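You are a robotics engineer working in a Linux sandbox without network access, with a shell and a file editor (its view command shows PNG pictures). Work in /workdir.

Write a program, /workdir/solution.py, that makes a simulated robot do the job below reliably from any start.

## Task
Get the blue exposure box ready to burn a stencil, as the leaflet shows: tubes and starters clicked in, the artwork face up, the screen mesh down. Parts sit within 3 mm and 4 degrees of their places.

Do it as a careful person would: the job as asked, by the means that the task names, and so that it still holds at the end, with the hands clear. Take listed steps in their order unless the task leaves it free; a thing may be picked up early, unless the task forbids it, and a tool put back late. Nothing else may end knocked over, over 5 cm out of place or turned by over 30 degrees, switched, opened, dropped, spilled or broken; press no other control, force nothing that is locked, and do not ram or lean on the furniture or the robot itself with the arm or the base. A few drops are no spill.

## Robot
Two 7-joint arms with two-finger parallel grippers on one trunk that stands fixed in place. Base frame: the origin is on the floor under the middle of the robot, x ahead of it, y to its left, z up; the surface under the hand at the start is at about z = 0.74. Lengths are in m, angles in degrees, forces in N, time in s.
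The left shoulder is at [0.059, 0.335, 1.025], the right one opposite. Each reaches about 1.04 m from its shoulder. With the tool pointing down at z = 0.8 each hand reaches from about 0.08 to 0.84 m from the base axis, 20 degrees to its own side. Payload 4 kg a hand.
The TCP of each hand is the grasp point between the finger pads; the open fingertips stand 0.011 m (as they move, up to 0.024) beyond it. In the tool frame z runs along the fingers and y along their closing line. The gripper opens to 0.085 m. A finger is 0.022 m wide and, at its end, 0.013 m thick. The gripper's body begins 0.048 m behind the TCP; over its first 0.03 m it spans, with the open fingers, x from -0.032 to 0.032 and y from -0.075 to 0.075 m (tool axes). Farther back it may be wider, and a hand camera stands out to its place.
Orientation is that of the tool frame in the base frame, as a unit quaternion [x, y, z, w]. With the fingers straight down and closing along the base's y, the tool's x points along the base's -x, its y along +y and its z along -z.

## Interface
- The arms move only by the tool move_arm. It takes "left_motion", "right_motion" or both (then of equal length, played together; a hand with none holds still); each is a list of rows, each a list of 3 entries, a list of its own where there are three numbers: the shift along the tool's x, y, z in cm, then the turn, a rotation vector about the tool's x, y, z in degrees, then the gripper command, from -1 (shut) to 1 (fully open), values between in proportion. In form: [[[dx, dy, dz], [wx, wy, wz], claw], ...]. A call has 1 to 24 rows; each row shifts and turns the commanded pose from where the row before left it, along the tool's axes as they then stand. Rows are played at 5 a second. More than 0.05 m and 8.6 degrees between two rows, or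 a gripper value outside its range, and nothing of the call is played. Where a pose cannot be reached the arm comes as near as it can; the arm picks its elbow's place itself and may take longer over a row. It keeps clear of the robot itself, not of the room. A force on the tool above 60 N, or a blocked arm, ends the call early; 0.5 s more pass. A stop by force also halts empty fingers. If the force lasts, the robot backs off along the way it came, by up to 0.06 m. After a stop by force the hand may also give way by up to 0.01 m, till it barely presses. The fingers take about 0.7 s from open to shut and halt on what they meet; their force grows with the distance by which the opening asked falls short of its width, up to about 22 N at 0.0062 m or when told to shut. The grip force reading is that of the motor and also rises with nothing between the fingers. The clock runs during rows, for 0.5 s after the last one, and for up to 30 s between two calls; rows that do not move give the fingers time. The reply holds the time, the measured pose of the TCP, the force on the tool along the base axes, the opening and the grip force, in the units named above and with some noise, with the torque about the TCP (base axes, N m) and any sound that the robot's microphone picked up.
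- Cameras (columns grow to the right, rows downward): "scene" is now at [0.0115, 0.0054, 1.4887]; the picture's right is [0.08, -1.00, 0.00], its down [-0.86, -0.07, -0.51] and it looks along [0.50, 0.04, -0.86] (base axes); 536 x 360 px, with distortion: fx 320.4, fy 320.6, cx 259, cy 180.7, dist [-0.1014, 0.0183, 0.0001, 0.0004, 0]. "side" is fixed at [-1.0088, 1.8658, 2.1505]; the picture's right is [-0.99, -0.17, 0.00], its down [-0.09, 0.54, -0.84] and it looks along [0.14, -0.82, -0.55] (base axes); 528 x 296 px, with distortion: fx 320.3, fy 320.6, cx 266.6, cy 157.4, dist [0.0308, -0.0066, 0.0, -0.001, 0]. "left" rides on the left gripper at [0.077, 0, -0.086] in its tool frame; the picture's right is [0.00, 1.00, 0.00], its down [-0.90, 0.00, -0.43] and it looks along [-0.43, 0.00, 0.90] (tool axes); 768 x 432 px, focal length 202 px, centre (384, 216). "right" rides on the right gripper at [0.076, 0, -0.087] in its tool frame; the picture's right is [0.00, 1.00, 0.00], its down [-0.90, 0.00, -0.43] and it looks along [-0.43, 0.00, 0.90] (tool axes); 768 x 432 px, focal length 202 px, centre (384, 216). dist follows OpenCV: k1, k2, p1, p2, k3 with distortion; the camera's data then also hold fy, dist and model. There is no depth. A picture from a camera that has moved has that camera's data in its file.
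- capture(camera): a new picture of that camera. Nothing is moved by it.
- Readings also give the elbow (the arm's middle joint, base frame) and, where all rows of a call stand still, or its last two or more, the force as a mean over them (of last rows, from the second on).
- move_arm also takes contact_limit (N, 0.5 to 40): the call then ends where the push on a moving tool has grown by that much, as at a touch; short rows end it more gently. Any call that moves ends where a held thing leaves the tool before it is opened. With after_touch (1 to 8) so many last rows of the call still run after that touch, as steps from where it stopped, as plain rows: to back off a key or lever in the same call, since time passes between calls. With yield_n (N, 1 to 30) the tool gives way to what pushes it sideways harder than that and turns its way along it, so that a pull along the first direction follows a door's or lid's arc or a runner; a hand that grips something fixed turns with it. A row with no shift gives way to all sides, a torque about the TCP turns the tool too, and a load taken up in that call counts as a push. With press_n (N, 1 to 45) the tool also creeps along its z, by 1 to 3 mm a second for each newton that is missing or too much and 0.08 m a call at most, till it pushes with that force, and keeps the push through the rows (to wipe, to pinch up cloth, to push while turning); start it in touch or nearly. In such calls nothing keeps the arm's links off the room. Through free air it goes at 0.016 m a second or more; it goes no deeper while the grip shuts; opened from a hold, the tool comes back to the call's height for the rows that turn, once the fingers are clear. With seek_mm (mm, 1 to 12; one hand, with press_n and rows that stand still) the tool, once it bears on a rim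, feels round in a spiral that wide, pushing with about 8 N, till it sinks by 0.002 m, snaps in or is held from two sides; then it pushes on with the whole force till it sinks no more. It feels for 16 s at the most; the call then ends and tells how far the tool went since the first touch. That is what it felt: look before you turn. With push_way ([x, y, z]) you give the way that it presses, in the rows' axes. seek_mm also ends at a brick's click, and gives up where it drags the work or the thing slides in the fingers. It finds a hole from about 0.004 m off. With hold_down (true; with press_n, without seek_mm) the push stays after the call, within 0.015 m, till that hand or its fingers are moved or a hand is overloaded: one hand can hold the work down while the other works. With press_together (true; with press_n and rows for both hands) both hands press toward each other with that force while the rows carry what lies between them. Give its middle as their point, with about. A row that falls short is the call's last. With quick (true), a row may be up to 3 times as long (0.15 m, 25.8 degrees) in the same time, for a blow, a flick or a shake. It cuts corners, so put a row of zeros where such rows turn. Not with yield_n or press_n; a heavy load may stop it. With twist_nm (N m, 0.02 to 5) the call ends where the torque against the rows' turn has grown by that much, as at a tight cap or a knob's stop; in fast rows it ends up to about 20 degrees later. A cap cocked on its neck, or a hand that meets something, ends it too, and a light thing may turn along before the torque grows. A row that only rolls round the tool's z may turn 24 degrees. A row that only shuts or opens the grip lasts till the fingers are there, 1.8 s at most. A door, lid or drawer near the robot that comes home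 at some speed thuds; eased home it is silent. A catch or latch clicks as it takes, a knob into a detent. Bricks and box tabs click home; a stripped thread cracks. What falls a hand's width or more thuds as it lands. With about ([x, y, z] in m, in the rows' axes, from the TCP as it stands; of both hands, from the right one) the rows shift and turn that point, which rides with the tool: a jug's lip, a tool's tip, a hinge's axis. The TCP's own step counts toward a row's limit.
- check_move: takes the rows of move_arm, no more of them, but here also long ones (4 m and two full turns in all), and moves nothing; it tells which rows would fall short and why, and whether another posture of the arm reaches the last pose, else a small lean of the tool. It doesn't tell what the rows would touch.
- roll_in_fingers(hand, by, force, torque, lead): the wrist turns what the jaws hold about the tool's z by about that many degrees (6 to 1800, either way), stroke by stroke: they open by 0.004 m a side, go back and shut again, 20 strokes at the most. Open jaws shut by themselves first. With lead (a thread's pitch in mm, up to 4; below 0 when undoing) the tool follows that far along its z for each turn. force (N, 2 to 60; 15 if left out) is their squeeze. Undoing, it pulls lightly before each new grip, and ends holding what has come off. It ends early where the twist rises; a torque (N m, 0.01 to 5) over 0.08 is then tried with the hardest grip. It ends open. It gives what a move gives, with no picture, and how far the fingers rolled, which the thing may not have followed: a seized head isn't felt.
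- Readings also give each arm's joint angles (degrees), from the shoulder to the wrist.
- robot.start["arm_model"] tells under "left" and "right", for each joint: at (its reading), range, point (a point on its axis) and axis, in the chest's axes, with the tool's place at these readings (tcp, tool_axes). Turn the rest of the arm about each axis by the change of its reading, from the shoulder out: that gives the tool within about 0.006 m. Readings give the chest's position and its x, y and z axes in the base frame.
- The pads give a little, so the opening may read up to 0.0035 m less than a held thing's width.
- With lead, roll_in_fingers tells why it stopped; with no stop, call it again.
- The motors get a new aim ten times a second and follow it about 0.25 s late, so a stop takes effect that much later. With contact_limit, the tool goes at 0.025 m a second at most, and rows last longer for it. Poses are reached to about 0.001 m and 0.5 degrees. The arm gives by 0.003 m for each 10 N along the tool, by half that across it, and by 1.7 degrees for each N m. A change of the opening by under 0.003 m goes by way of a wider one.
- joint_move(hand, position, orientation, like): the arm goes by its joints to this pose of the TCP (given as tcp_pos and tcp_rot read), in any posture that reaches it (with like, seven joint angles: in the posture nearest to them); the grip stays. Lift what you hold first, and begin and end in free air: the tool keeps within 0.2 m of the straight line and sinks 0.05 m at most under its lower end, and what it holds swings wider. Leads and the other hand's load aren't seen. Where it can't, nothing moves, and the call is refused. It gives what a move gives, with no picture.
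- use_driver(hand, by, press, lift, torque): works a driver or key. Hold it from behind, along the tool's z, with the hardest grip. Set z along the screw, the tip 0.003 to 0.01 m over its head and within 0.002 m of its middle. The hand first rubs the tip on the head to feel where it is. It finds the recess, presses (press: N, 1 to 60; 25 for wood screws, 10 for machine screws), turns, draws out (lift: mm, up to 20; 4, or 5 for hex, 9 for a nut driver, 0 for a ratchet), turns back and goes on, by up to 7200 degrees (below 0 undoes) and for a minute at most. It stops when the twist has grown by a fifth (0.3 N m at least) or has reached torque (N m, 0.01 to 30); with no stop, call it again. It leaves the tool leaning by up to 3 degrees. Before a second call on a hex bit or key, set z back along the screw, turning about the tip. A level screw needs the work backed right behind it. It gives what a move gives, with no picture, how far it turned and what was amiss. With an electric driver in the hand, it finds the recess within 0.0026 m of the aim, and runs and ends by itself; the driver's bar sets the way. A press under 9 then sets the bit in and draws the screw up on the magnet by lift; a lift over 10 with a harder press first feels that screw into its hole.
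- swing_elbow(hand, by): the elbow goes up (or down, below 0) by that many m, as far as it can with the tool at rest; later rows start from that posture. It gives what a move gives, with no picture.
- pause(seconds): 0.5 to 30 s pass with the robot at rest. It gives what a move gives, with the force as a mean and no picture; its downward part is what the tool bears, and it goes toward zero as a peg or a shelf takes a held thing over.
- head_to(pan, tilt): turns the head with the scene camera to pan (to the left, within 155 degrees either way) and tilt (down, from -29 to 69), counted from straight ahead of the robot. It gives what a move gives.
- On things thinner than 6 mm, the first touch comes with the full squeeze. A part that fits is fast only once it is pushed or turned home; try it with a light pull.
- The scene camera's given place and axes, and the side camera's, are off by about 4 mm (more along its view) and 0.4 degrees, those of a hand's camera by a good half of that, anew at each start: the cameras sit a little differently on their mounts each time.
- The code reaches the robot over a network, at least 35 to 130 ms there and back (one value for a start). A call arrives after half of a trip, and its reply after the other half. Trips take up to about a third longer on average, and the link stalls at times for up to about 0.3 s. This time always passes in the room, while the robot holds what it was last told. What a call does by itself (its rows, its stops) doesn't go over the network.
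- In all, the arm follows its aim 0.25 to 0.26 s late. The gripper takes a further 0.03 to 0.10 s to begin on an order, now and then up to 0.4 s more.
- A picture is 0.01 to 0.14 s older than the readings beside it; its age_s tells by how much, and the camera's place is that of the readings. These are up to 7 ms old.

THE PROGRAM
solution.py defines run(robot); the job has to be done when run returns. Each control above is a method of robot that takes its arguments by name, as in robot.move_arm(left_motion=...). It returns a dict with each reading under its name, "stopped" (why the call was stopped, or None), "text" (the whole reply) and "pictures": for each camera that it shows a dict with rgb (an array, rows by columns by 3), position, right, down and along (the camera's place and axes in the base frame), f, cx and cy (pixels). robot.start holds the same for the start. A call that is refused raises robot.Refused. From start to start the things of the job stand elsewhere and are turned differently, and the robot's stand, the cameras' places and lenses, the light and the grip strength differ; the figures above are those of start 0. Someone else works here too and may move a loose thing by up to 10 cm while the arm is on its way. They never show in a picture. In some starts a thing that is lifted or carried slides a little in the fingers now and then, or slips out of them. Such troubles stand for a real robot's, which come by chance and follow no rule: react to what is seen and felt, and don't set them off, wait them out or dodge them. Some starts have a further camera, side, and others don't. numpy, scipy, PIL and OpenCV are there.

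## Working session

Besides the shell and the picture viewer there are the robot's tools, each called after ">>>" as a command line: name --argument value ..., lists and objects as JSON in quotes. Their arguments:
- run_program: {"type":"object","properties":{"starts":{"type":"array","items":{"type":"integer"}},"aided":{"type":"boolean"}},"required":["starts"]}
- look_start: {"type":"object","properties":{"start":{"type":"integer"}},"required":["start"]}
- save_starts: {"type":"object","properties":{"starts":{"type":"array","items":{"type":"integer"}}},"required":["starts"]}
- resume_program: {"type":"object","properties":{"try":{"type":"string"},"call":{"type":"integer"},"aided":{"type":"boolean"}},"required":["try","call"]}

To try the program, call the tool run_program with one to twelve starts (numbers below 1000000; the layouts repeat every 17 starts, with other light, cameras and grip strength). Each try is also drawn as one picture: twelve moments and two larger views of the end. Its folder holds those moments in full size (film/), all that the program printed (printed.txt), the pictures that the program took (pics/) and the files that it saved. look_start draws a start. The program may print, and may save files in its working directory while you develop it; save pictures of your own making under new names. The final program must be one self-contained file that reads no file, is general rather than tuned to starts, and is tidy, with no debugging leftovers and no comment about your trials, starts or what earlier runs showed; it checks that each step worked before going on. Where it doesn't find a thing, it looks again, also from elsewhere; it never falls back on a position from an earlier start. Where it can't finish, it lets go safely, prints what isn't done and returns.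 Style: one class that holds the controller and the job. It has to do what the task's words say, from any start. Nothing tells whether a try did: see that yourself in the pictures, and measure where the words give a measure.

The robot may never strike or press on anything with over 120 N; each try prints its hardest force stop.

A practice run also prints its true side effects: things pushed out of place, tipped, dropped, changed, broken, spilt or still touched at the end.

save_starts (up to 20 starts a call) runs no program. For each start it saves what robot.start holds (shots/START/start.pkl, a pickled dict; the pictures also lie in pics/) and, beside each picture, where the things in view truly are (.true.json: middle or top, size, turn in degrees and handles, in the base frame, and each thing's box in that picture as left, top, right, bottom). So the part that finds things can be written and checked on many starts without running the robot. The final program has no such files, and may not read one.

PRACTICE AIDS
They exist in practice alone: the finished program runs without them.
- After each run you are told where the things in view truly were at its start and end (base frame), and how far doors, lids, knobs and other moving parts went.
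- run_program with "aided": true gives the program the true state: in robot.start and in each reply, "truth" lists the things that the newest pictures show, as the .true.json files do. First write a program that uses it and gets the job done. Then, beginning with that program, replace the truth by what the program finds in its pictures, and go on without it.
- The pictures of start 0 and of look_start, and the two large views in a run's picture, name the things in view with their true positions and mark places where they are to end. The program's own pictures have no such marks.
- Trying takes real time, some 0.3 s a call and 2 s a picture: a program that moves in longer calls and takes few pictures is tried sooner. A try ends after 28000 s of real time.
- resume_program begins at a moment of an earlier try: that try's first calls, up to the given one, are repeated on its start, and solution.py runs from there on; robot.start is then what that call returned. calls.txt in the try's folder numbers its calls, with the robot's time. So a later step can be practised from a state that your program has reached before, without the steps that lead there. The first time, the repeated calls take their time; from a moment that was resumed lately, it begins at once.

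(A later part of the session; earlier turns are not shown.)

```bash
cd /workdir && cat src/d_job.py | sed -n 1,400p
```

```text
# ---------------------------------------------------------------- the controller and the job

TRIES = 10
TRIES = 5  #DEV
DETOUR = 25
LAYERS = (DECK, SCREEN, PAD)
LOOSE_SHAPES = (*LAYERS, ARTWORK, TUBE, WEIGHT, STARTER)
# the least score at which a fit counts as the part
TRUST = {"box": 0.4, "tube": 0.34, "starter": 0.5, "deck": 0.42, "artwork": 0.48, "screen": 0.48, "pad": 0.48,
         "weight": 0.55}


def misplacement(shape, T, goal):
    """By how many mm and degrees a part at T is off the goal, in the nearest of its like poses."""
    if shape.round:
        degrees = min(angle(T[:3, 2], way * goal[:3, 2]) for way in (1, -1))
    else:
        degrees = min(np.degrees(np.linalg.norm(step_between(T @ twin, goal)[:3])) for twin in shape.twins)
    return np.linalg.norm(T[:3, 3] - goal[:3, 3]) / MM, degrees


def among(thing, things):
    return any(thing is other for other in things)


def shift(parts, leader, T):
    """Moves parts as one, so that the leader comes to T."""
    change = T @ inv(leader.T)
    for part in parts:
        part.T = change @ part.T


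class ExposureBoxJob:
    """Works with one hand at a time while the other waits at its side."""

    class Setback(Exception):
        """A step didn't work; the job goes on after a new look for the part at fault, or at the whole table."""

        def __init__(self, message, part=None):
            super().__init__(message)
            self.part = part

    def __init__(self, robot):
        self.robot = robot
        self.reading = robot.start
        self.hand = None
        self.gap = OPEN
        self.mounts = {}
        self.stack = []
        self.loose = []
        self.doubts = []
        self.finds = []
        self.held = None
        self.clutter = np.zeros(MAP_SIZE, np.float32)
        self.clicked = False
        self.surveys = 0
        self.tried = Counter()

    # ------------------------------------------------------------ moving

    def tool(self):
        turn = Rotation.from_quat(self.reading[self.hand + "_tcp_rot"]).as_rotvec(degrees=True)
        return pose(self.reading[self.hand + "_tcp_pos"], turn)

    def opening(self):
        return self.reading[self.hand + "_finger_gap"] / MM

    def joints(self):
        return np.array(self.reading[self.hand + "_joint angles"])

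    def rows(self, poses, rest=1):
        steps = [step_between(a, b) for a, b in zip([self.tool(), *poses], poses)] + [np.zeros(6)] * rest
        return [[(step[3:] * 100).tolist(), np.degrees(step[:3]).tolist(), 2 * self.gap / OPEN - 1] for step in steps]

    def play(self, rows, **options):
        """Plays rows, minding the sounds and the held part; tells whether they were stopped on the way."""
        self.reading = self.robot.move_arm(**{self.hand + "_motion": rows}, **options)
        for line in self.reading["text"].splitlines():
            for sound in re.findall(r"\b(snap|pop)\b", line) if "heard" in line else ():
                self.clicked = sound == "snap"
        if self.held:
            self.held.part.T = self.tool() @ self.held.T
            if self.opening() < self.held.grip.width - 6 or "left the tool" in str(self.reading["stopped"]):
                part, self.held = self.held.part, None
                log('LOST at', self.tool()[:3, 3].round(3), 'gap %.1f' % self.opening())  #DEV
                raise self.Setback(f"the {part.shape.name} slipped out of the fingers", part)
        return bool(self.reading["stopped"])

    def move(self, poses, rest=1, **options):
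        """Plays the poses and some rows at rest; tells whether it was stopped on the way."""
        rows = self.rows(poses, rest)
        return any(self.play(rows[i:i + 24], **options) for i in range(0, len(rows), 24))

    def strayed(self):
        """Whether the upper arm has rolled so far that the elbow leans to a side; outward counts sooner."""
        return not -18 < self.joints()[2] < 30

    def elbow_up(self):
        """Swings the elbow back up if it has strayed to a side; tells whether it is up now."""
        if self.strayed():
            before = self.joints().round()  #DEV
            self.reading = self.robot.swing_elbow(hand=self.hand, by=0.1)
            if abs(before[2]) > 36: log('   swing', before.astype(int), self.joints().round().astype(int))  #DEV
        return not self.strayed()

    def unwind(self):
        """Changes to the posture with the elbow up where a swing doesn't get it there; the hand must be high."""
        if not self.elbow_up():
            with suppress(self.robot.Refused):
                self.reading = self.robot.joint_move(
                    hand=self.hand, position=self.reading[self.hand + "_tcp_pos"],
                    orientation=self.reading[self.hand + "_tcp_rot"], like=[-17, 14, 0, 90, 0, 76, self.joints()[6]])
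            log('joint_move', self.joints().round())  #DEV

    def fingers(self, gap):
        self.gap = gap
        self.move([], rest=3)

    def align(self, goal, tries=4):
        """Brings the tool to a nearby pose as exactly as the arm allows."""
        for _ in range(tries):
            step = step_between(self.tool(), goal)
            if np.linalg.norm(step[3:]) < 0.45 * MM and np.degrees(np.linalg.norm(step[:3])) < 0.25:
                return
            self.move(leg(self.tool(), goal))

    def feel(self, goal, slow=0.012, limit=4):
        """Goes straight to the goal, slowly at the end; tells whether a touch stopped it."""
        start = self.tool()
        share = max(0.0, 1 - slow / (np.linalg.norm(goal[:3, 3] - start[:3, 3]) + 1e-9))
        near = nudged(start, share * step_between(start, goal))
        return self.move(leg(start, near, 5 * MM, 2) + leg(near, goal, 2 * MM, 1), contact_limit=limit)

    def others(self, *skipped):
        """Shapes and poses of the known parts, without the one in the hand and the skipped ones."""
        skipped += (self.held.part,) if self.held else ()
        return [(part.shape, part.T) for part in self.stack + self.loose if not among(part, skipped)]

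    def headroom(self):
        """A function that tells by how much a tool pose must rise to keep the hand and its load over all things."""
        terrain = widened(np.maximum(self.clutter, heights_of(self.others())), 0.015).clip(TABLE + 0.02)
        body = hand_points(self.held.grip.width if self.held else OPEN)
        if self.held:
            body = np.vstack([body, carry(self.held.T, self.held.part.shape.points)])

        def lack(T):
            points = carry(T, body)
            return max(0.0, (terrain[cells(points)] + 0.022 - points[..., 2]).max())

        return lack

    def over(self, T, height=0.0):
        """A pose at least so high over T that is within reach and clear of all things."""
        lack = self.headroom()
        for _ in range(2):
            height += lack(within_reach(self.hand, raised(T, height)))
        return within_reach(self.hand, raised(T, min(height, CEILING - T[2, 3])))

    def route(self, start, goal, bulge, lack):
        """The cost and the poses of a way from over the start to over the goal, in a bow toward the robot.

        It stays short of the last joint's stop; a load is kept low, and rises only where it must.
        """
        joint = -SIDE[self.hand] * self.joints()[6]
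        rolls = joint + wrap(roll(self.hand, start) - joint), roll(self.hand, goal)
        a, b = (np.r_[T[:2, 3], turn, yaw_and_lean(T)[1]] for T, turn in zip((start, goal), rolls))
        way = np.linalg.norm((b - a)[:2]) + np.pi * bulge
        shares = np.linspace(0, 1, int(max(way / 0.024, (abs(b - a)[2:].sum() + 150 * way) / 8)) + 2)
        steps = a + np.outer(shares, b - a)
        places = np.c_[steps[:, 0] - bulge * np.sin(np.pi * shares), steps[:, 1], np.full(len(shares), TABLE)]
        places[[0, -1], 2] = start[2, 3], goal[2, 3]
        ramps = way * np.abs(shares[:, None] - shares) * bool(self.held)
        least = min(20, slack(self.hand, start) - 1, slack(self.hand, goal) - 1)
        for _ in range(4):
            places[:, 2] = np.minimum((places[:, 2] - ramps).max(1), CEILING)
            poses = [within_reach(self.hand, upright(place, easy_yaw(self.hand, place) + step[2], step[3:]), least)
                     for place, step in zip(places, steps)]
            short = np.array([lack(T) for T in poses])
            if short.max() < 2 * MM:
                break
            places[:, 2] += short
        cramped = min(stretch(self.hand, T) for T in poses) < SHORTEST
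        return places[:, 2].max() + 0.5 * bulge + 10 * short.max() + 0.1 * cramped, poses

    def travel(self, goal):
        """Goes to a pose; where the hand has to turn much, it doesn't do so at a steep lean."""
        start = self.tool()
        if np.degrees(np.linalg.norm(step_between(start, goal)[:3])) > 20:
            for T in (start, goal):
                if eased(T) is not T:
                    self.hop(self.over(eased(T)))
        self.hop(goal)

    def hop(self, goal):
        """Goes up, across and down to a pose, as low as the things on the way allow."""
        start, lack = self.tool(), self.headroom()
        level = min((self.route(start, goal, bulge, lack) for bulge in (0.0, 0.06, 0.12)), key=first)[1]
        corners = [start, *level, goal]
        legs = [leg(a, b) for a, b in zip(corners, corners[1:]) if np.abs(a - b).max() > 1e-4]
        rows, stopped = self.rows([T for poses in legs for T in poses + poses[-1:] * (len(poses) > 1)]), False
        while rows and not stopped:
            count = 10 if self.elbow_up() else 5
            stopped, rows = self.play(rows[:count]), rows[count:]
        if stopped or np.linalg.norm(self.tool()[:3, 3] - goal[:3, 3]) > 0.02:
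            raise self.Setback(f"the {self.hand} arm didn't get where it was sent")

    def rest(self):
        """Sends the hand at work to its waiting place."""
        self.gap = OPEN
        place = np.array([0.46, 0.04 + 0.46 * SIDE[self.hand], CEILING])
        self.travel(upright(place, easy_yaw(self.hand, place) - 70 * SIDE[self.hand]))
        self.unwind()

    def use(self, hand):
        if hand != self.hand:
            self.rest()
            self.hand = hand

    # ------------------------------------------------------------ looking

    def picture(self):
        """A view of the hand's camera; a held part is measured in it too."""
        tool = self.tool()
        view = make_view(self.robot.capture(camera=self.hand)["pictures"][self.hand], tool,
                         self.mounts.get(self.hand, np.zeros(6)),
                         [carry(tool, body) for body in hand_bodies(self.opening())])
        held = self.held
        if held:
            held.part.T, moved = in_fingers(held.part.shape, tool @ held.prior, view, self.others())
            held.T = inv(tool) @ held.part.T
            held.prior = held.T if moved else held.prior
            view.load = [(held.part.shape, held.part.T)]
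        keep(self, view)  #DEV
        return view

    def picture_from(self, T):
        self.travel(T)
        return self.picture()

    def look(self, part):
        """Views from here and from beside here, two of which show much of the part."""
        here, lack, others = self.picture(), self.headroom(), self.others(part)

        def merit(T):
            view, shift = copy(here), T @ inv(here.tool)
            view.T, view.load = shift @ here.T, [(shape, shift @ load) for shape, load in here.load]
            shown = len(visible(view, part.shape, part.T, others)[0])
            return shown / np.linalg.norm(view.T[:3, 3] - part.T[:3, 3])

        shifts = carry(spin(yaw_and_lean(here.tool)[0]),
                       list(product((-0.06, 0, 0.06), (-0.16, -0.1, -0.05, 0.05, 0.1, 0.16), (0, 0.04))))
        places = [within_reach(self.hand, pose(shift) @ here.tool) for shift in shifts]
        places = [T for T in places if not lack(T) and abs(roll(self.hand, T)) < 165
                  and slack(self.hand, T) > 0 and across(self.hand, T) < 0.24]
        places.sort(key=lambda T: -merit(T) / (1 + 2 * np.linalg.norm(T[:3, 3] - here.tool[:3, 3])))
        views = [here]
        if places:
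            views.append(self.picture_from(places[0]))
            apart = [T for T in places if np.linalg.norm(T[:3, 3] - places[0][:3, 3]) > 0.07]
            if apart and merit(here.tool) < 0.5 * merit(places[0]):
                views.append(self.picture_from(apart[0]))
        return views

    def look_round(self, place, turns):
        """Views from all round a place on the table."""
        self.gap = OPEN
        outward = (place - shoulder(self.hand)) * (1, 1, 0)
        middle = np.r_[place[:2], TABLE + 0.21] - unit(outward) * max(0.0, np.linalg.norm(outward) - 0.62)
        yaws = easy_yaw(self.hand, middle) - SIDE[self.hand] * np.array(turns)
        return [self.picture_from(self.over(upright(middle, yaw) @ spot(x=-30))) for yaw in yaws]

    def measured(self, part, views, sigma, lenience=0.0):
        """The pose of a part that should be near its known one."""
        others = self.others(part)
        found = measure(part.shape, part.T, views, others, sigma)
        if not among(part, self.stack):
            found = straightened(part.shape, found, views, others)
        log(' confirm', part.shape.name, '%.2f' % found.score, found.count, S6(step_between(part.T, found.T)), ERR(part.shape, found.T))  #DEV
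        newest = fit(part.shape, found.T, views[-1:], others, spread(1, 1.5))
        if newest.count > 60 and newest.score < 0.7 * found.score: log('  NEWEST %.2f' % newest.score, newest.count)  #DEV
        if found.score < TRUST[part.shape.name] - lenience or (newest.count > 60 and newest.score < 0.4 * found.score):
            self.doubts.append((part.shape, part.T[:3, 3]))
            raise self.Setback(f"the {part.shape.name} isn't where it was", part)
        return found.T

    def locate_stack(self, views, reach):
        """Measures the stack, within reach mm, by its lowest layer in sight; then how each further one lies on it."""
        lowest, *further = [i for i, part in enumerate(self.stack) if among(part.shape, LAYERS)] or [0]
        sigma = spread((FIXED, FIXED, reach / 2), reach)
        shift(self.stack, self.stack[lowest], self.measured(self.stack[lowest], views, sigma))
        sigma = spread((FIXED, FIXED, 1), (1.5, 1.5, FIXED))
        for i in further:
            shift(self.stack[i:], self.stack[i], self.measured(self.stack[i], views, sigma))

    def survey(self):
        """Finds the stack and the loose parts, along further lines over the table while any is missing."""
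        views = []
        for round_, x in enumerate(np.roll(SURVEY_LINES, -self.surveys)):
            pairs = {hand: self.scan(hand, x) for hand in SIDE}
            views += [pair[0] for hand in SIDE for pair in pairs[hand]]
            self.find_stack(views)
            if not self.stack:
                continue
            known, self.loose = self.loose, []
            for hand in SIDE:
                if hand not in self.mounts:
                    self.map_clutter(pairs)
                    self.calibrate(hand, [view for pair in pairs[hand] for view in pair])
            for part in known:
                self.admit(part.shape, [measure(part.shape, part.T, views, self.others())], views)
            table = plan_views(views, *WORK_AREA)
            for shape in filter(self.missing, LOOSE_SHAPES):
                self.find(shape, views, table, self.stack[0].T[:3, 3] if round_ else None)
            self.map_clutter(pairs)
            if not any(map(self.missing, LOOSE_SHAPES)):
                break
        self.surveys += 1
        self.doubts = [(shape, place) for shape, place in self.doubts if not self.missing(shape)]
        if not self.stack:
            raise self.Setback("the box wasn't found")

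    def scan(self, hand, x):
        """Three pairs of views of the hand's half of the table."""
        self.use(hand)
        self.gap = OPEN
        places = [(x + ahead, 0.04 + SIDE[hand] * aside)
                  for ahead, aside in ((-0.05, 0.46), (0.05, 0.26), (-0.05, 0.06))]
        return [[self.picture_from(within_reach(hand, upright((x + step, y, CEILING), 90 * SIDE[hand])))
                 for step in (-0.02, 0.02)] for x, y in places]

    def map_clutter(self, pairs):
        self.clutter = clutter(np.vstack([stereo(*pair) for hand in SIDE for pair in pairs[hand]]), self.others())

    def find_stack(self, views):
        """Looks for the box, or for the topmost large part on it."""
        large = [part for part in self.stack if among(part.shape, (BOX, *LAYERS))]
        shape, level = (large[-1].shape, large[-1].T[2, 3] - TABLE) if large else (BOX, 0.0)
        rests = [raised(rest, level) for rest in shape.rests]
        found = max(search(shape, rests, views, plan_views(views, *WORK_AREA), [], 3), key=lambda f: f.score)
        log('stack', shape.name, '%.2f' % found.score, ERR(shape, found.T))  #DEV
        if found.score < TRUST[shape.name]:
            return
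        if large:
            shift(self.stack, large[-1], min((levelled(found.T) @ twin for twin in shape.twins),
                                             key=lambda T: angle(T[:3, 0], large[-1].T[:3, 0])))
        else:
            self.stack = [SimpleNamespace(shape=BOX, T=levelled(found.T))]

    def calibrate(self, hand, views):
        """Finds how the camera sits on the hand, from views round the box, and corrects the given views."""
        self.use(hand)
        mount = calibrate(views[2:] + self.look_round(self.stack[0].T[:3, 3], (110, 35, -35, -110)), self.stack[0].T)
        log('mount', hand, None if mount is None else S6(mount))  #DEV
        if mount is None:
            raise self.Setback(f"the {hand} camera couldn't be matched to the box")
        self.mounts[hand] = mount
        for view in views:
            view.T = nudged(view.given, mount)

    def missing(self, shape):
        """Whether a part of this shape is neither seated nor known to lie somewhere."""
        return sum(seat.shape is shape for seat in SEATS) > sum(part.shape is shape for part in self.stack + self.loose)

    def forget(self, part):
        self.loose = [other for other in self.loose if other is not part]

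    def admit(self, shape, fits, views):
        """Takes the most trusted fits as the missing parts, but none at a place that has twice proved empty."""
        rated = [(credit(shape, found, views, self.others()), found) for found in fits]
        for trust, found in sorted(rated, key=first, reverse=True):
            doubts = sum(shape is other and np.linalg.norm(found.T[:3, 3] - place) < 0.012 + shape.size / 4
                         for other, place in self.doubts)
            if (self.missing(shape) and trust > TRUST[shape.name] and doubts < 2
                    and not collides(shape, found.T, self.others())):
                log('found', shape.name, '%.2f' % trust, found.T[:3, 3].round(3), 'up %.2f' % found.T[2, 2], ERR(shape, found.T))  #DEV
                self.loose.append(SimpleNamespace(shape=shape, T=found.T))
                self.finds.append(found.T[:2, 3])

    def find(self, shape, views, table, near=None):
        """Searches a map of the table for missing parts of a shape; near a place, also tumbled and on other things."""
        others, count = self.others(), 12 if shape.round else 3
        low = (0, 0.008, 0.016) if shape.round else (0.006, 0.017)
        fits = search(shape, [raised(T, floor) for T in shape.rests for floor in low], views, table, others, count)
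        if near is not None:
            high = np.arange(0.015, heights_of(others).max() - TABLE + 0.004, 0.009)
            aloft = plan_views([unexplained(view, others) for view in views], near[:2], (0.22, 0.22), table.cell)
            for layer, floor, rests in [*product([table], (0, 0.009), [shape.tumbled]),
                                        *product([aloft], high, (shape.rests, shape.tumbled))]:
                fits += search(shape, [raised(T, floor) for T in rests], views, layer, others,
                               count // 3, apart=layer is table)
        self.admit(shape, fits, views)

    def find_again(self, part):
        """Looks for a loose part round the place where it was last seen; tells whether it was found."""
        place = part.T[:3, 3]
        views = self.look_round(place, (110, 0, -110))
        self.forget(part)
        self.admit(part.shape, [measure(part.shape, part.T, views, self.others())], views)
```

```bash
cd /workdir && cat src/d_job.py | sed -n 400,800p
```

```text
        self.admit(part.shape, [measure(part.shape, part.T, views, self.others())], views)
        if self.missing(part.shape):
            self.find(part.shape, views, plan_views(views, place[:2], (0.22, 0.22), WORK_AREA[2]), place)
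        if self.missing(part.shape):
            self.doubts.append((part.shape, place))
        return not self.missing(part.shape)

    # ------------------------------------------------------------ choosing a grip

    def crowding(self, things):
        """A function that gives the cost of the things and the clutter near some points."""
        maps = [(widened(self.clutter, margin), weight) for margin, weight in ((0.005, 1.0), (0.02, 0.15))]

        def cost(points):
            total = sum(weight * np.clip(4 * (heights[cells(points)] - points[:, 2]).max() / MM + 4, 0, 40)
                        for heights, weight in maps)
            for shape, place in things:
                local = carry(inv(place), points)
                near = local[((local > shape.points.min(0) - 0.012) & (local < shape.points.max(0) + 0.012)).all(1)]
                room = distance(shape, near).min(initial=1.0) / MM
                total += (max(0.0, 12 - room) / 5) ** 2 + 25 * max(0.0, 2 - room)
            return total

        return cost

    def cheapest(self, poses, hand, gap, crowding):
        """The cost and the pose of the best of these tool poses."""
        best = np.inf, None
        for cost, T in sorted(((strain(hand, T), T) for T in poses if T[2, 2] < -0.4), key=first):
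            if cost >= best[0]:
                break
            best = min(best, (cost + crowding(swept(T, gap)), T), key=first)
        return best

    def base(self, seat):
        return next(part for part in self.stack if part.shape is seat.base)

    def place(self, seat):
        return self.base(seat).T @ seat.T

    def centred_place(self, seat):
        """The seat's place if its base lay in the middle of the stack."""
        middle = np.mean([part.T[:2, 3] for part in self.stack if among(part.shape, (BOX, DECK, SCREEN))], 0)
        return pose([*(middle - self.base(seat).T[:2, 3]), 0]) @ self.place(seat)

    def plan(self, parts, hands, seat, limit=100.0):
        """The cheapest part, hand and grip for a seat, or for laying it elsewhere; None if all cost over the limit."""
        best, shape = SimpleNamespace(cost=limit, part=None), parts[0].shape
        ways = GRIPS[shape.name] + ([] if seat else ODD_GRIPS.get(shape.name, []))
        for part in parts:
            at_pick, at_seat = self.crowding(self.others()), self.crowding(self.others(part))
            foot = carry(part.T, part.shape.points)[:, 2].min()
            floor = TABLE + BOARD * (foot > TABLE + BOARD - 2.5 * MM)
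            for grip, hand in product(sorted(ways, key=lambda grip: grip.cost), hands):
                if grip.cost >= best.cost:
                    break
                poses = part.T @ shape.twins @ grip.T
                lowest = carry(poses, grip.tips)[..., 2].min(1)
                cost, T = self.cheapest(poses[lowest > min(floor, foot) - 0.5 * MM], hand, grip.opening, at_pick)
                cost += grip.cost + 3 * (self.tried[hand] + self.tried[id(grip)]) + (0 if seat else DETOUR)
                if seat and cost < best.cost:
                    cost += self.cheapest(self.place(seat) @ shape.twins @ grip.T, hand, grip.release, at_seat)[0]
                if cost < best.cost:
                    best = SimpleNamespace(cost=cost, part=part, hand=hand, grip=grip, T=T, floor=floor, seat=seat)
        if best.part is None:
            return None
        log('plan' if seat else 'PLAN ASIDE', shape.name, best.hand, '%.1f' % best.cost, best.grip.T[:3, 3].round(3), 'gc %.1f' % best.grip.cost, 'tilt %.0f roll %.0f' % (angle(best.T[:3, 2], -UP), roll(best.hand, best.T)))  #DEV
        return best

    def plan_stroke(self, part, hands, toward):
        """The cheapest hand and stroke that roll a part into the open, to the given side if there is one."""
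        if not part.shape.round or abs(part.T[2, 2]) > 0.3:
            return None
        best, crowding = SimpleNamespace(cost=60.0, hand=None), self.crowding(self.others(part))
        axis = carry(part.T, np.outer(np.linspace(-1, 1, 18), UP) * part.shape.points[:, 2].max())
        for stroke, hand in product(strokes(part.shape, part.T), hands):
            cost = strain(hand, stroke.T) + (0.017 - stroke.length) / 0.002
            if cost < best.cost and stroke.way @ toward >= 0:
                end = pose(2 * stroke.length * stroke.way) @ stroke.T
                cost += crowding(np.vstack([swept(stroke.T, 0), swept(end, 0)]))
                cost += crowding(np.vstack([axis + stroke.way * step for step in (0.008, 0.016, 0.024)]))
                if cost < best.cost:
                    best = SimpleNamespace(cost=cost, hand=hand, **vars(stroke))
        if best.hand: log('stroke', best.hand, '%.1f' % best.cost, best.way, best.length, 'tilt %.0f roll %.0f' % (angle(best.T[:3, 2], -UP), roll(best.hand, best.T)))  #DEV
        return best if best.hand else None

    # ------------------------------------------------------------ taking and seating

    def inspect(self, part, plan):
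        """Measures a loose part anew from over the planned pose; gives the views."""
        self.use(plan.hand)
        self.gap = OPEN
        self.travel(self.over(eased(plan.T), 0.075))
        views = self.look(part)
        part.T = self.measured(part, views, spread(4, 4))
        return views

    def fetch(self, seat):
        """Takes up a part for the seat; one that lies in the box comes first."""
        parts = [part for part in self.loose if part.shape is seat.shape]
        parts = [part for part in parts if over_box(part.T, self.stack[0].T)] or parts
        if not parts:
            raise self.Setback(f"no {seat.shape.name} was found")
        for _ in range(5):
            plan = self.plan(parts, SIDE, seat)
            part, cost = (plan.part, plan.cost) if plan else (parts[0], 100.0)
            if cost > DETOUR:
                plan = self.plan([part], SIDE, None, cost) or plan
            if not (plan and plan.cost < 45) and self.roll_away(part):
                continue
            if not plan:
                break
            self.tried[plan.hand] += 1
            views = self.inspect(part, plan)
            plan = self.plan([part], [plan.hand], plan.seat, plan.cost + 20)
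            if plan and self.take(plan, views):
                if plan.seat:
                    return
                self.lay_ready(seat)
        raise self.Setback(f"the {seat.shape.name} couldn't be gripped", part)

    def take(self, plan, views):
        """Closes the fingers on a part and lifts it; tells whether they got it."""
        part, grip = plan.part, plan.grip
        in_part = inv(part.T) @ plan.T
        self.tried[id(grip)] += 1
        self.gap = grip.opening
        self.travel(within_reach(self.hand, plan.T @ spot(z=-45)))
        last = self.picture()
        part.T = self.measured(part, views + [last], spread(1.5, 1.5))
        goal = part.T @ in_part
        lowest = carry(goal, grip.tips)[:, 2].min()
        goal = goal @ pose(-UP * max(0.0, plan.floor + 0.8 * MM - lowest))
        if not self.feel(goal @ spot(z=-24), slow=0):
            self.align(goal @ spot(z=-24), tries=2)
            touched = self.feel(goal)
        else:
            touched = True
        short = step_between(self.tool(), goal)[5]
        log(' at grip', touched, S6(step_between(goal, self.tool())))  #DEV
        if touched and short > 2.5 * MM:
            away = self.note_obstacle(grip)
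            self.withdraw()
            self.roll_away(part, away)
            return False
        if touched:
            self.move([self.tool() @ spot(z=tip(grip.opening) - tip(grip.width) - 1.5)])
        elif abs(short) > 0.8 * MM:
            self.feel(goal)
        T = inv(nudged(in_part, step_between(part.T @ in_part, self.tool()) * (0, 1, 0, 1, 0, 1)))
        self.fingers(0)
        log(' gap %.1f' % self.opening())  #DEV
        if abs(self.opening() - grip.width + 1) > 4:
            self.fingers(grip.opening)
            self.withdraw()
            return False
        self.held = SimpleNamespace(part=part, grip=grip, T=T, prior=T, origin=part.T)
        self.move(leg(self.tool(), raised(self.tool(), 0.025), 6 * MM))
        return True

    def lay_ready(self, seat):
        """Lays the held part in the open, among the places where parts were found, turned so as to be easy to seat."""
        held, crowding = self.held, self.crowding(self.others())
        points, low, high = held.part.shape.points, np.min(self.finds, 0), np.max(self.finds, 0)
        lying = pose([*-held.origin[:2, 3], TABLE + BOARD - carry(held.origin, points)[:, 2].min()]) @ held.origin
        choices, least = [], 100.0
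        for x, y in product(np.linspace(low[0], high[0], 8), np.linspace(low[1], high[1], 21)):
            place = np.array([x, y, TABLE + 0.03])
            awkward = sum(min(30, strain(hand, upright(place, easy_yaw(hand, place)))) for hand in SIDE)
            for T in pose((x, y, 0)) @ np.array(spins(30, 360)) @ lying:
                cost = awkward + strain(self.hand, T @ inv(held.T))
                if cost < least + 10:
                    cost += crowding(np.vstack([swept(T @ inv(held.T), OPEN), carry(T, points)]))
                    choices.append((cost, SimpleNamespace(shape=seat.shape, T=T)))
                    least = min(least, cost)
        parts = [part for cost, part in sorted(choices, key=first)[:30] if cost < least + 10]
        if parts:
            plan = self.plan(parts, SIDE, seat)
            held.origin = plan.part.T if plan else parts[0].T
        log('ASIDE', held.origin[:3, 3], '%.1f' % least, len(parts))  #DEV
        self.clear_hand()

    def note_obstacle(self, grip):
        """Feels which fingertip has landed on something and maps that; gives the way away from it."""
        self.press(8, hold_down=True)
        tool = self.tool()
        away = np.sign(tool[:3, 0] @ self.reading[self.hand + "_torque"])
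        log(' OBSTACLE', tool[:3, :3].T @ self.reading[self.hand + "_torque"], self.reading[self.hand + "_contact_force"], tool[:3, 1])  #DEV
        landed = carry(tool, [np.array([0, -away * (grip.opening / 2 + 4), tip(grip.opening)]) * MM])
        np.maximum.at(self.clutter, cells(landed), landed[:, 2])
        return away * tool[:3, 1]

    def roll_away(self, part, toward=np.zeros(3)):
        """Rolls a lying round part from what it lies against, under the shut fingertips; tells whether it could."""
        stroke = self.plan_stroke(part, SIDE, toward)
        if stroke:
            self.inspect(part, stroke)
            stroke = self.plan_stroke(part, [stroke.hand], stroke.way)
        if not stroke:
            return False
        self.gap = 0
        self.travel(stroke.T @ spot(z=-40))
        if not self.feel(stroke.T @ spot(z=-10), slow=0):
            self.align(stroke.T @ spot(z=-10), tries=2)
            self.feel(stroke.T @ spot(z=5), limit=2)
        start = self.tool()
        on_top = abs(step_between(start, stroke.T)[5]) < 3.5 * MM
        log(' on top', on_top, S6(step_between(stroke.T, start)))  #DEV
        if on_top:
            self.move(leg(start, pose(2 * stroke.length * stroke.way) @ start, 2 * MM),
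                      press_n=3, push_way=(-start[2, :3]).tolist())
            part.T = pose(stroke.length * stroke.way) @ part.T
            log(' rolled', (self.tool() - start)[:3, 3] / MM)  #DEV
        self.withdraw()
        return on_top

    def withdraw(self):
        self.move(leg(self.tool(), within_reach(self.hand, self.tool() @ spot(z=-40)), 0.01, 3))

    def release(self):
        grip, self.held = self.held.grip, None
        self.gap = grip.release
        self.move([raised(self.tool(), -1 * MM)], rest=3)
        self.withdraw()

    def press(self, force, **options):
        self.move([], rest=5, press_n=force, push_way=(-self.tool()[2, :3]).tolist(), **options)

    def click_home(self, part):
        """Presses on a part from above with the shut fingertips."""
        top = carry(part.T, part.shape.points)[:, 2].max()
        start = self.tool()
        start[:2, 3] += (np.r_[part.T[:2, 3], top + 0.012] - carry(start, [UP * tip(0) * MM])[0])[:2]
        start[2, 3] = top + 0.012 - tip(0) * MM * start[2, 2]
        self.fingers(0)
        self.feel(start, slow=0)
        self.feel(raised(start, -0.018), limit=8)
        self.withdraw()

    def centre(self, place):
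        """Eases the held part to a place within the play of its seat."""
        for _ in range(3):
            off = (place - self.held.part.T)[:2, 3]
            log(' centre', (off / MM).round(1), 'h %.1f' % ((self.held.part.T - place)[2, 3] / MM))  #DEV
            if np.linalg.norm(off) < 0.8 * MM:
                break
            self.move([raised(self.tool(), 2 * MM)])
            self.align(pose([*(place - self.held.part.T)[:2, 3], 0]) @ self.tool(), tries=3)
            self.feel(raised(self.tool(), -5 * MM), limit=3)

    def insert(self, seat):
        """Lowers the held part into its seat and lets go of it there."""
        held, base = self.held, self.base(seat)
        poses = self.place(seat) @ seat.shape.twins @ inv(held.T)
        chosen = self.cheapest(poses, self.hand, held.grip.release, self.crowding(self.others()))[1]
        if chosen is None:
            raise self.Setback(f"the {seat.shape.name}'s seat is out of reach")
        in_base = inv(base.T) @ chosen @ held.T

        def goal(height):
            return raised(base.T @ in_base @ inv(held.T), height)

        def height():
            return held.part.T[2, 3] - self.place(seat)[2, 3]

        for attempt in range(4):
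            self.travel(self.over(goal(seat.entry)))
            views = self.look(base)
            self.locate_stack(views, 3)
            self.travel(self.over(goal(seat.entry)))
            self.feel(goal(seat.entry + 6 * MM), slow=0)
            self.locate_stack(views + [self.picture()], 1)
            self.align(goal(seat.entry + 3 * MM))
            log(' hover', S6(step_between(goal(seat.entry + 3 * MM), self.tool())), 'tilt %.0f roll %.0f' % (angle(self.tool()[:3, 2], -UP), roll(self.hand, self.tool())))  #DEV
            self.clicked = False
            self.feel(goal(-3 * MM), slow=seat.entry + 6 * MM)
            log(' down', bool(self.reading['stopped']), self.clicked, 'h %.1f' % (height() / MM), S6(step_between(goal(0), self.tool())))  #DEV
            if seat.clicks and height() < 4.5 * MM and not self.clicked:
                self.press(12)
                log(' press', self.clicked, 'h %.1f' % (height() / MM))  #DEV
            if not seat.clicks and 1.2 * MM < height() < seat.entry - 2 * MM:
                self.press(7)
                log(' press h %.1f' % (height() / MM))  #DEV
            if height() > 2.5 * MM and attempt and not self.clicked:
                self.press(9, seek_mm=2 + attempt / 2)
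                log(' seek h %.1f' % (height() / MM), S6(step_between(goal(0), self.tool())))  #DEV
            self.picture()
            degrees = misplacement(seat.shape, held.part.T, self.place(seat))[1]
            log(' in seat %.1f mm %.1f deg h %.1f' % (*misplacement(seat.shape, held.part.T, self.place(seat)), height() / MM))  #DEV
            if self.clicked if seat.clicks else height() < 2.5 * MM and degrees < 4:
                break
            upside_down = seat.shape is STARTER and held.origin[2, 2] < 0.7 and height() < 1.5 * MM
            self.move(leg(self.tool(), raised(self.tool(), seat.entry + 6 * MM - height()), 5 * MM))
            if upside_down:
                held.T, held.origin = (T @ pose(turn=(180, 0, 0)) for T in (held.T, held.origin))
                self.lay_ready(seat)
                raise self.Setback("the starter went in wrong end first and didn't click", held.part)
        else:
            raise self.Setback(f"the {seat.shape.name} didn't go into its seat", held.part)
        if not seat.clicks:
            self.centre(self.centred_place(seat))
        self.release()
        if seat.clicks and not self.clicked:
            self.click_home(held.part)

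    def check(self, part, seat):
        """Looks at a part that was let go in its seat; tells whether it sits right."""
        self.travel(self.over(self.tool(), 0.03))
        self.fingers(OPEN)
        views = self.look(part)
        part.T = self.measured(part, views, spread(2, 2), lenience=0.1)
        if part.shape is not DECK:
            self.locate_stack(views, 1.5)
        in_box = pose([*(self.stack[0].T - self.base(seat).T)[:2, 3], 0]) @ self.place(seat)
        millimetres, degrees = np.max([misplacement(part.shape, part.T, T) for T in (self.place(seat), in_box)], 0)
        log('CHECK', seat.shape.name, '%.1f mm %.1f deg' % (millimetres, degrees), ((part.T - self.place(seat))[:3, 3] / MM).round(1), ((part.T - in_box)[:2, 3] / MM).round(1), self.clicked)  #DEV
        return millimetres < 2.7 and (self.clicked and degrees < 5 if seat.clicks else degrees < 3.5)

    def install(self, seat):
        """Brings a part to its seat; it joins the stack if it sits right, and else stays loose to be gripped anew."""
        dump(self)  #DEV
        self.fetch(seat)
        part = self.held.part
        self.insert(seat)
        if self.check(part, seat):
            if not part.shape.round:
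                part.T = raised(levelled(part.T), (self.place(seat) - part.T)[2, 3])
            self.forget(part)
            self.stack.append(part)
            self.tried.clear()

    def clear_hand(self):
        """Sets a held part down at its origin, or right below if the arm can't get there, and raises the hand."""
        if self.held:
            goal = raised(self.held.origin @ inv(self.held.T), -BOARD - 3 * MM)
            try:
                self.travel(self.over(goal, 0.03))
            except self.Setback:
                if not self.held:
                    raise
                goal = raised(self.tool(), TABLE - self.tool()[2, 3])
            self.feel(goal, slow=0.025)
            self.release()
        self.move(leg(self.tool(), self.over(self.tool(), 0.03), 0.01, 3))
        self.gap = OPEN

    # ------------------------------------------------------------ the job

    def prepare(self):
        for self.hand in ("right", "left"):
            self.reading = self.robot.swing_elbow(hand=self.hand, by=0.1)
            self.unwind()
            self.rest()

    def recover(self, setback):
        self.clear_hand()
        if not (among(setback.part, self.loose) and self.find_again(setback.part)):
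            self.survey()

    def advance(self, setback):
        """Gets over the last setback, if there was one, and fills the next seat."""
        if setback:
            self.recover(setback)
        self.install(SEATS[len(self.stack) - 1])

    def attempt(self, step, *arguments):
        """Runs a step; gives the setback that ended it, or None."""
        try:
            step(*arguments)
        except self.Setback as setback:
            log('SETBACK', setback)  #DEV
            return setback
        except (self.robot.Refused, ValueError, IndexError) as error:
            log('REFUSED', error, traceback.format_exc())  #DEV
            return self.Setback(str(error))
        return None

    def run(self):
        self.attempt(self.prepare)
        self.work(self.Setback("nothing has been seen yet"))

    def work(self, setback):
        """Fills the seats in their order, with several tries for each, and takes the hand away."""
        tries = Counter()
        while len(self.stack) <= len(SEATS) and tries[len(self.stack)] < TRIES:
            tries[len(self.stack)] += 1
            setback = self.attempt(self.advance, setback)
        self.attempt(self.clear_hand)
        if not self.held:
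            self.attempt(self.rest)
        undone = ", ".join(seat.shape.name for seat in SEATS[max(len(self.stack) - 1, 0):])
        print(f"Not done: {undone} ({setback or 'it would not sit right'})." if undone else "The box is ready.")


def run(robot):
    ExposureBoxJob(robot).run()
```

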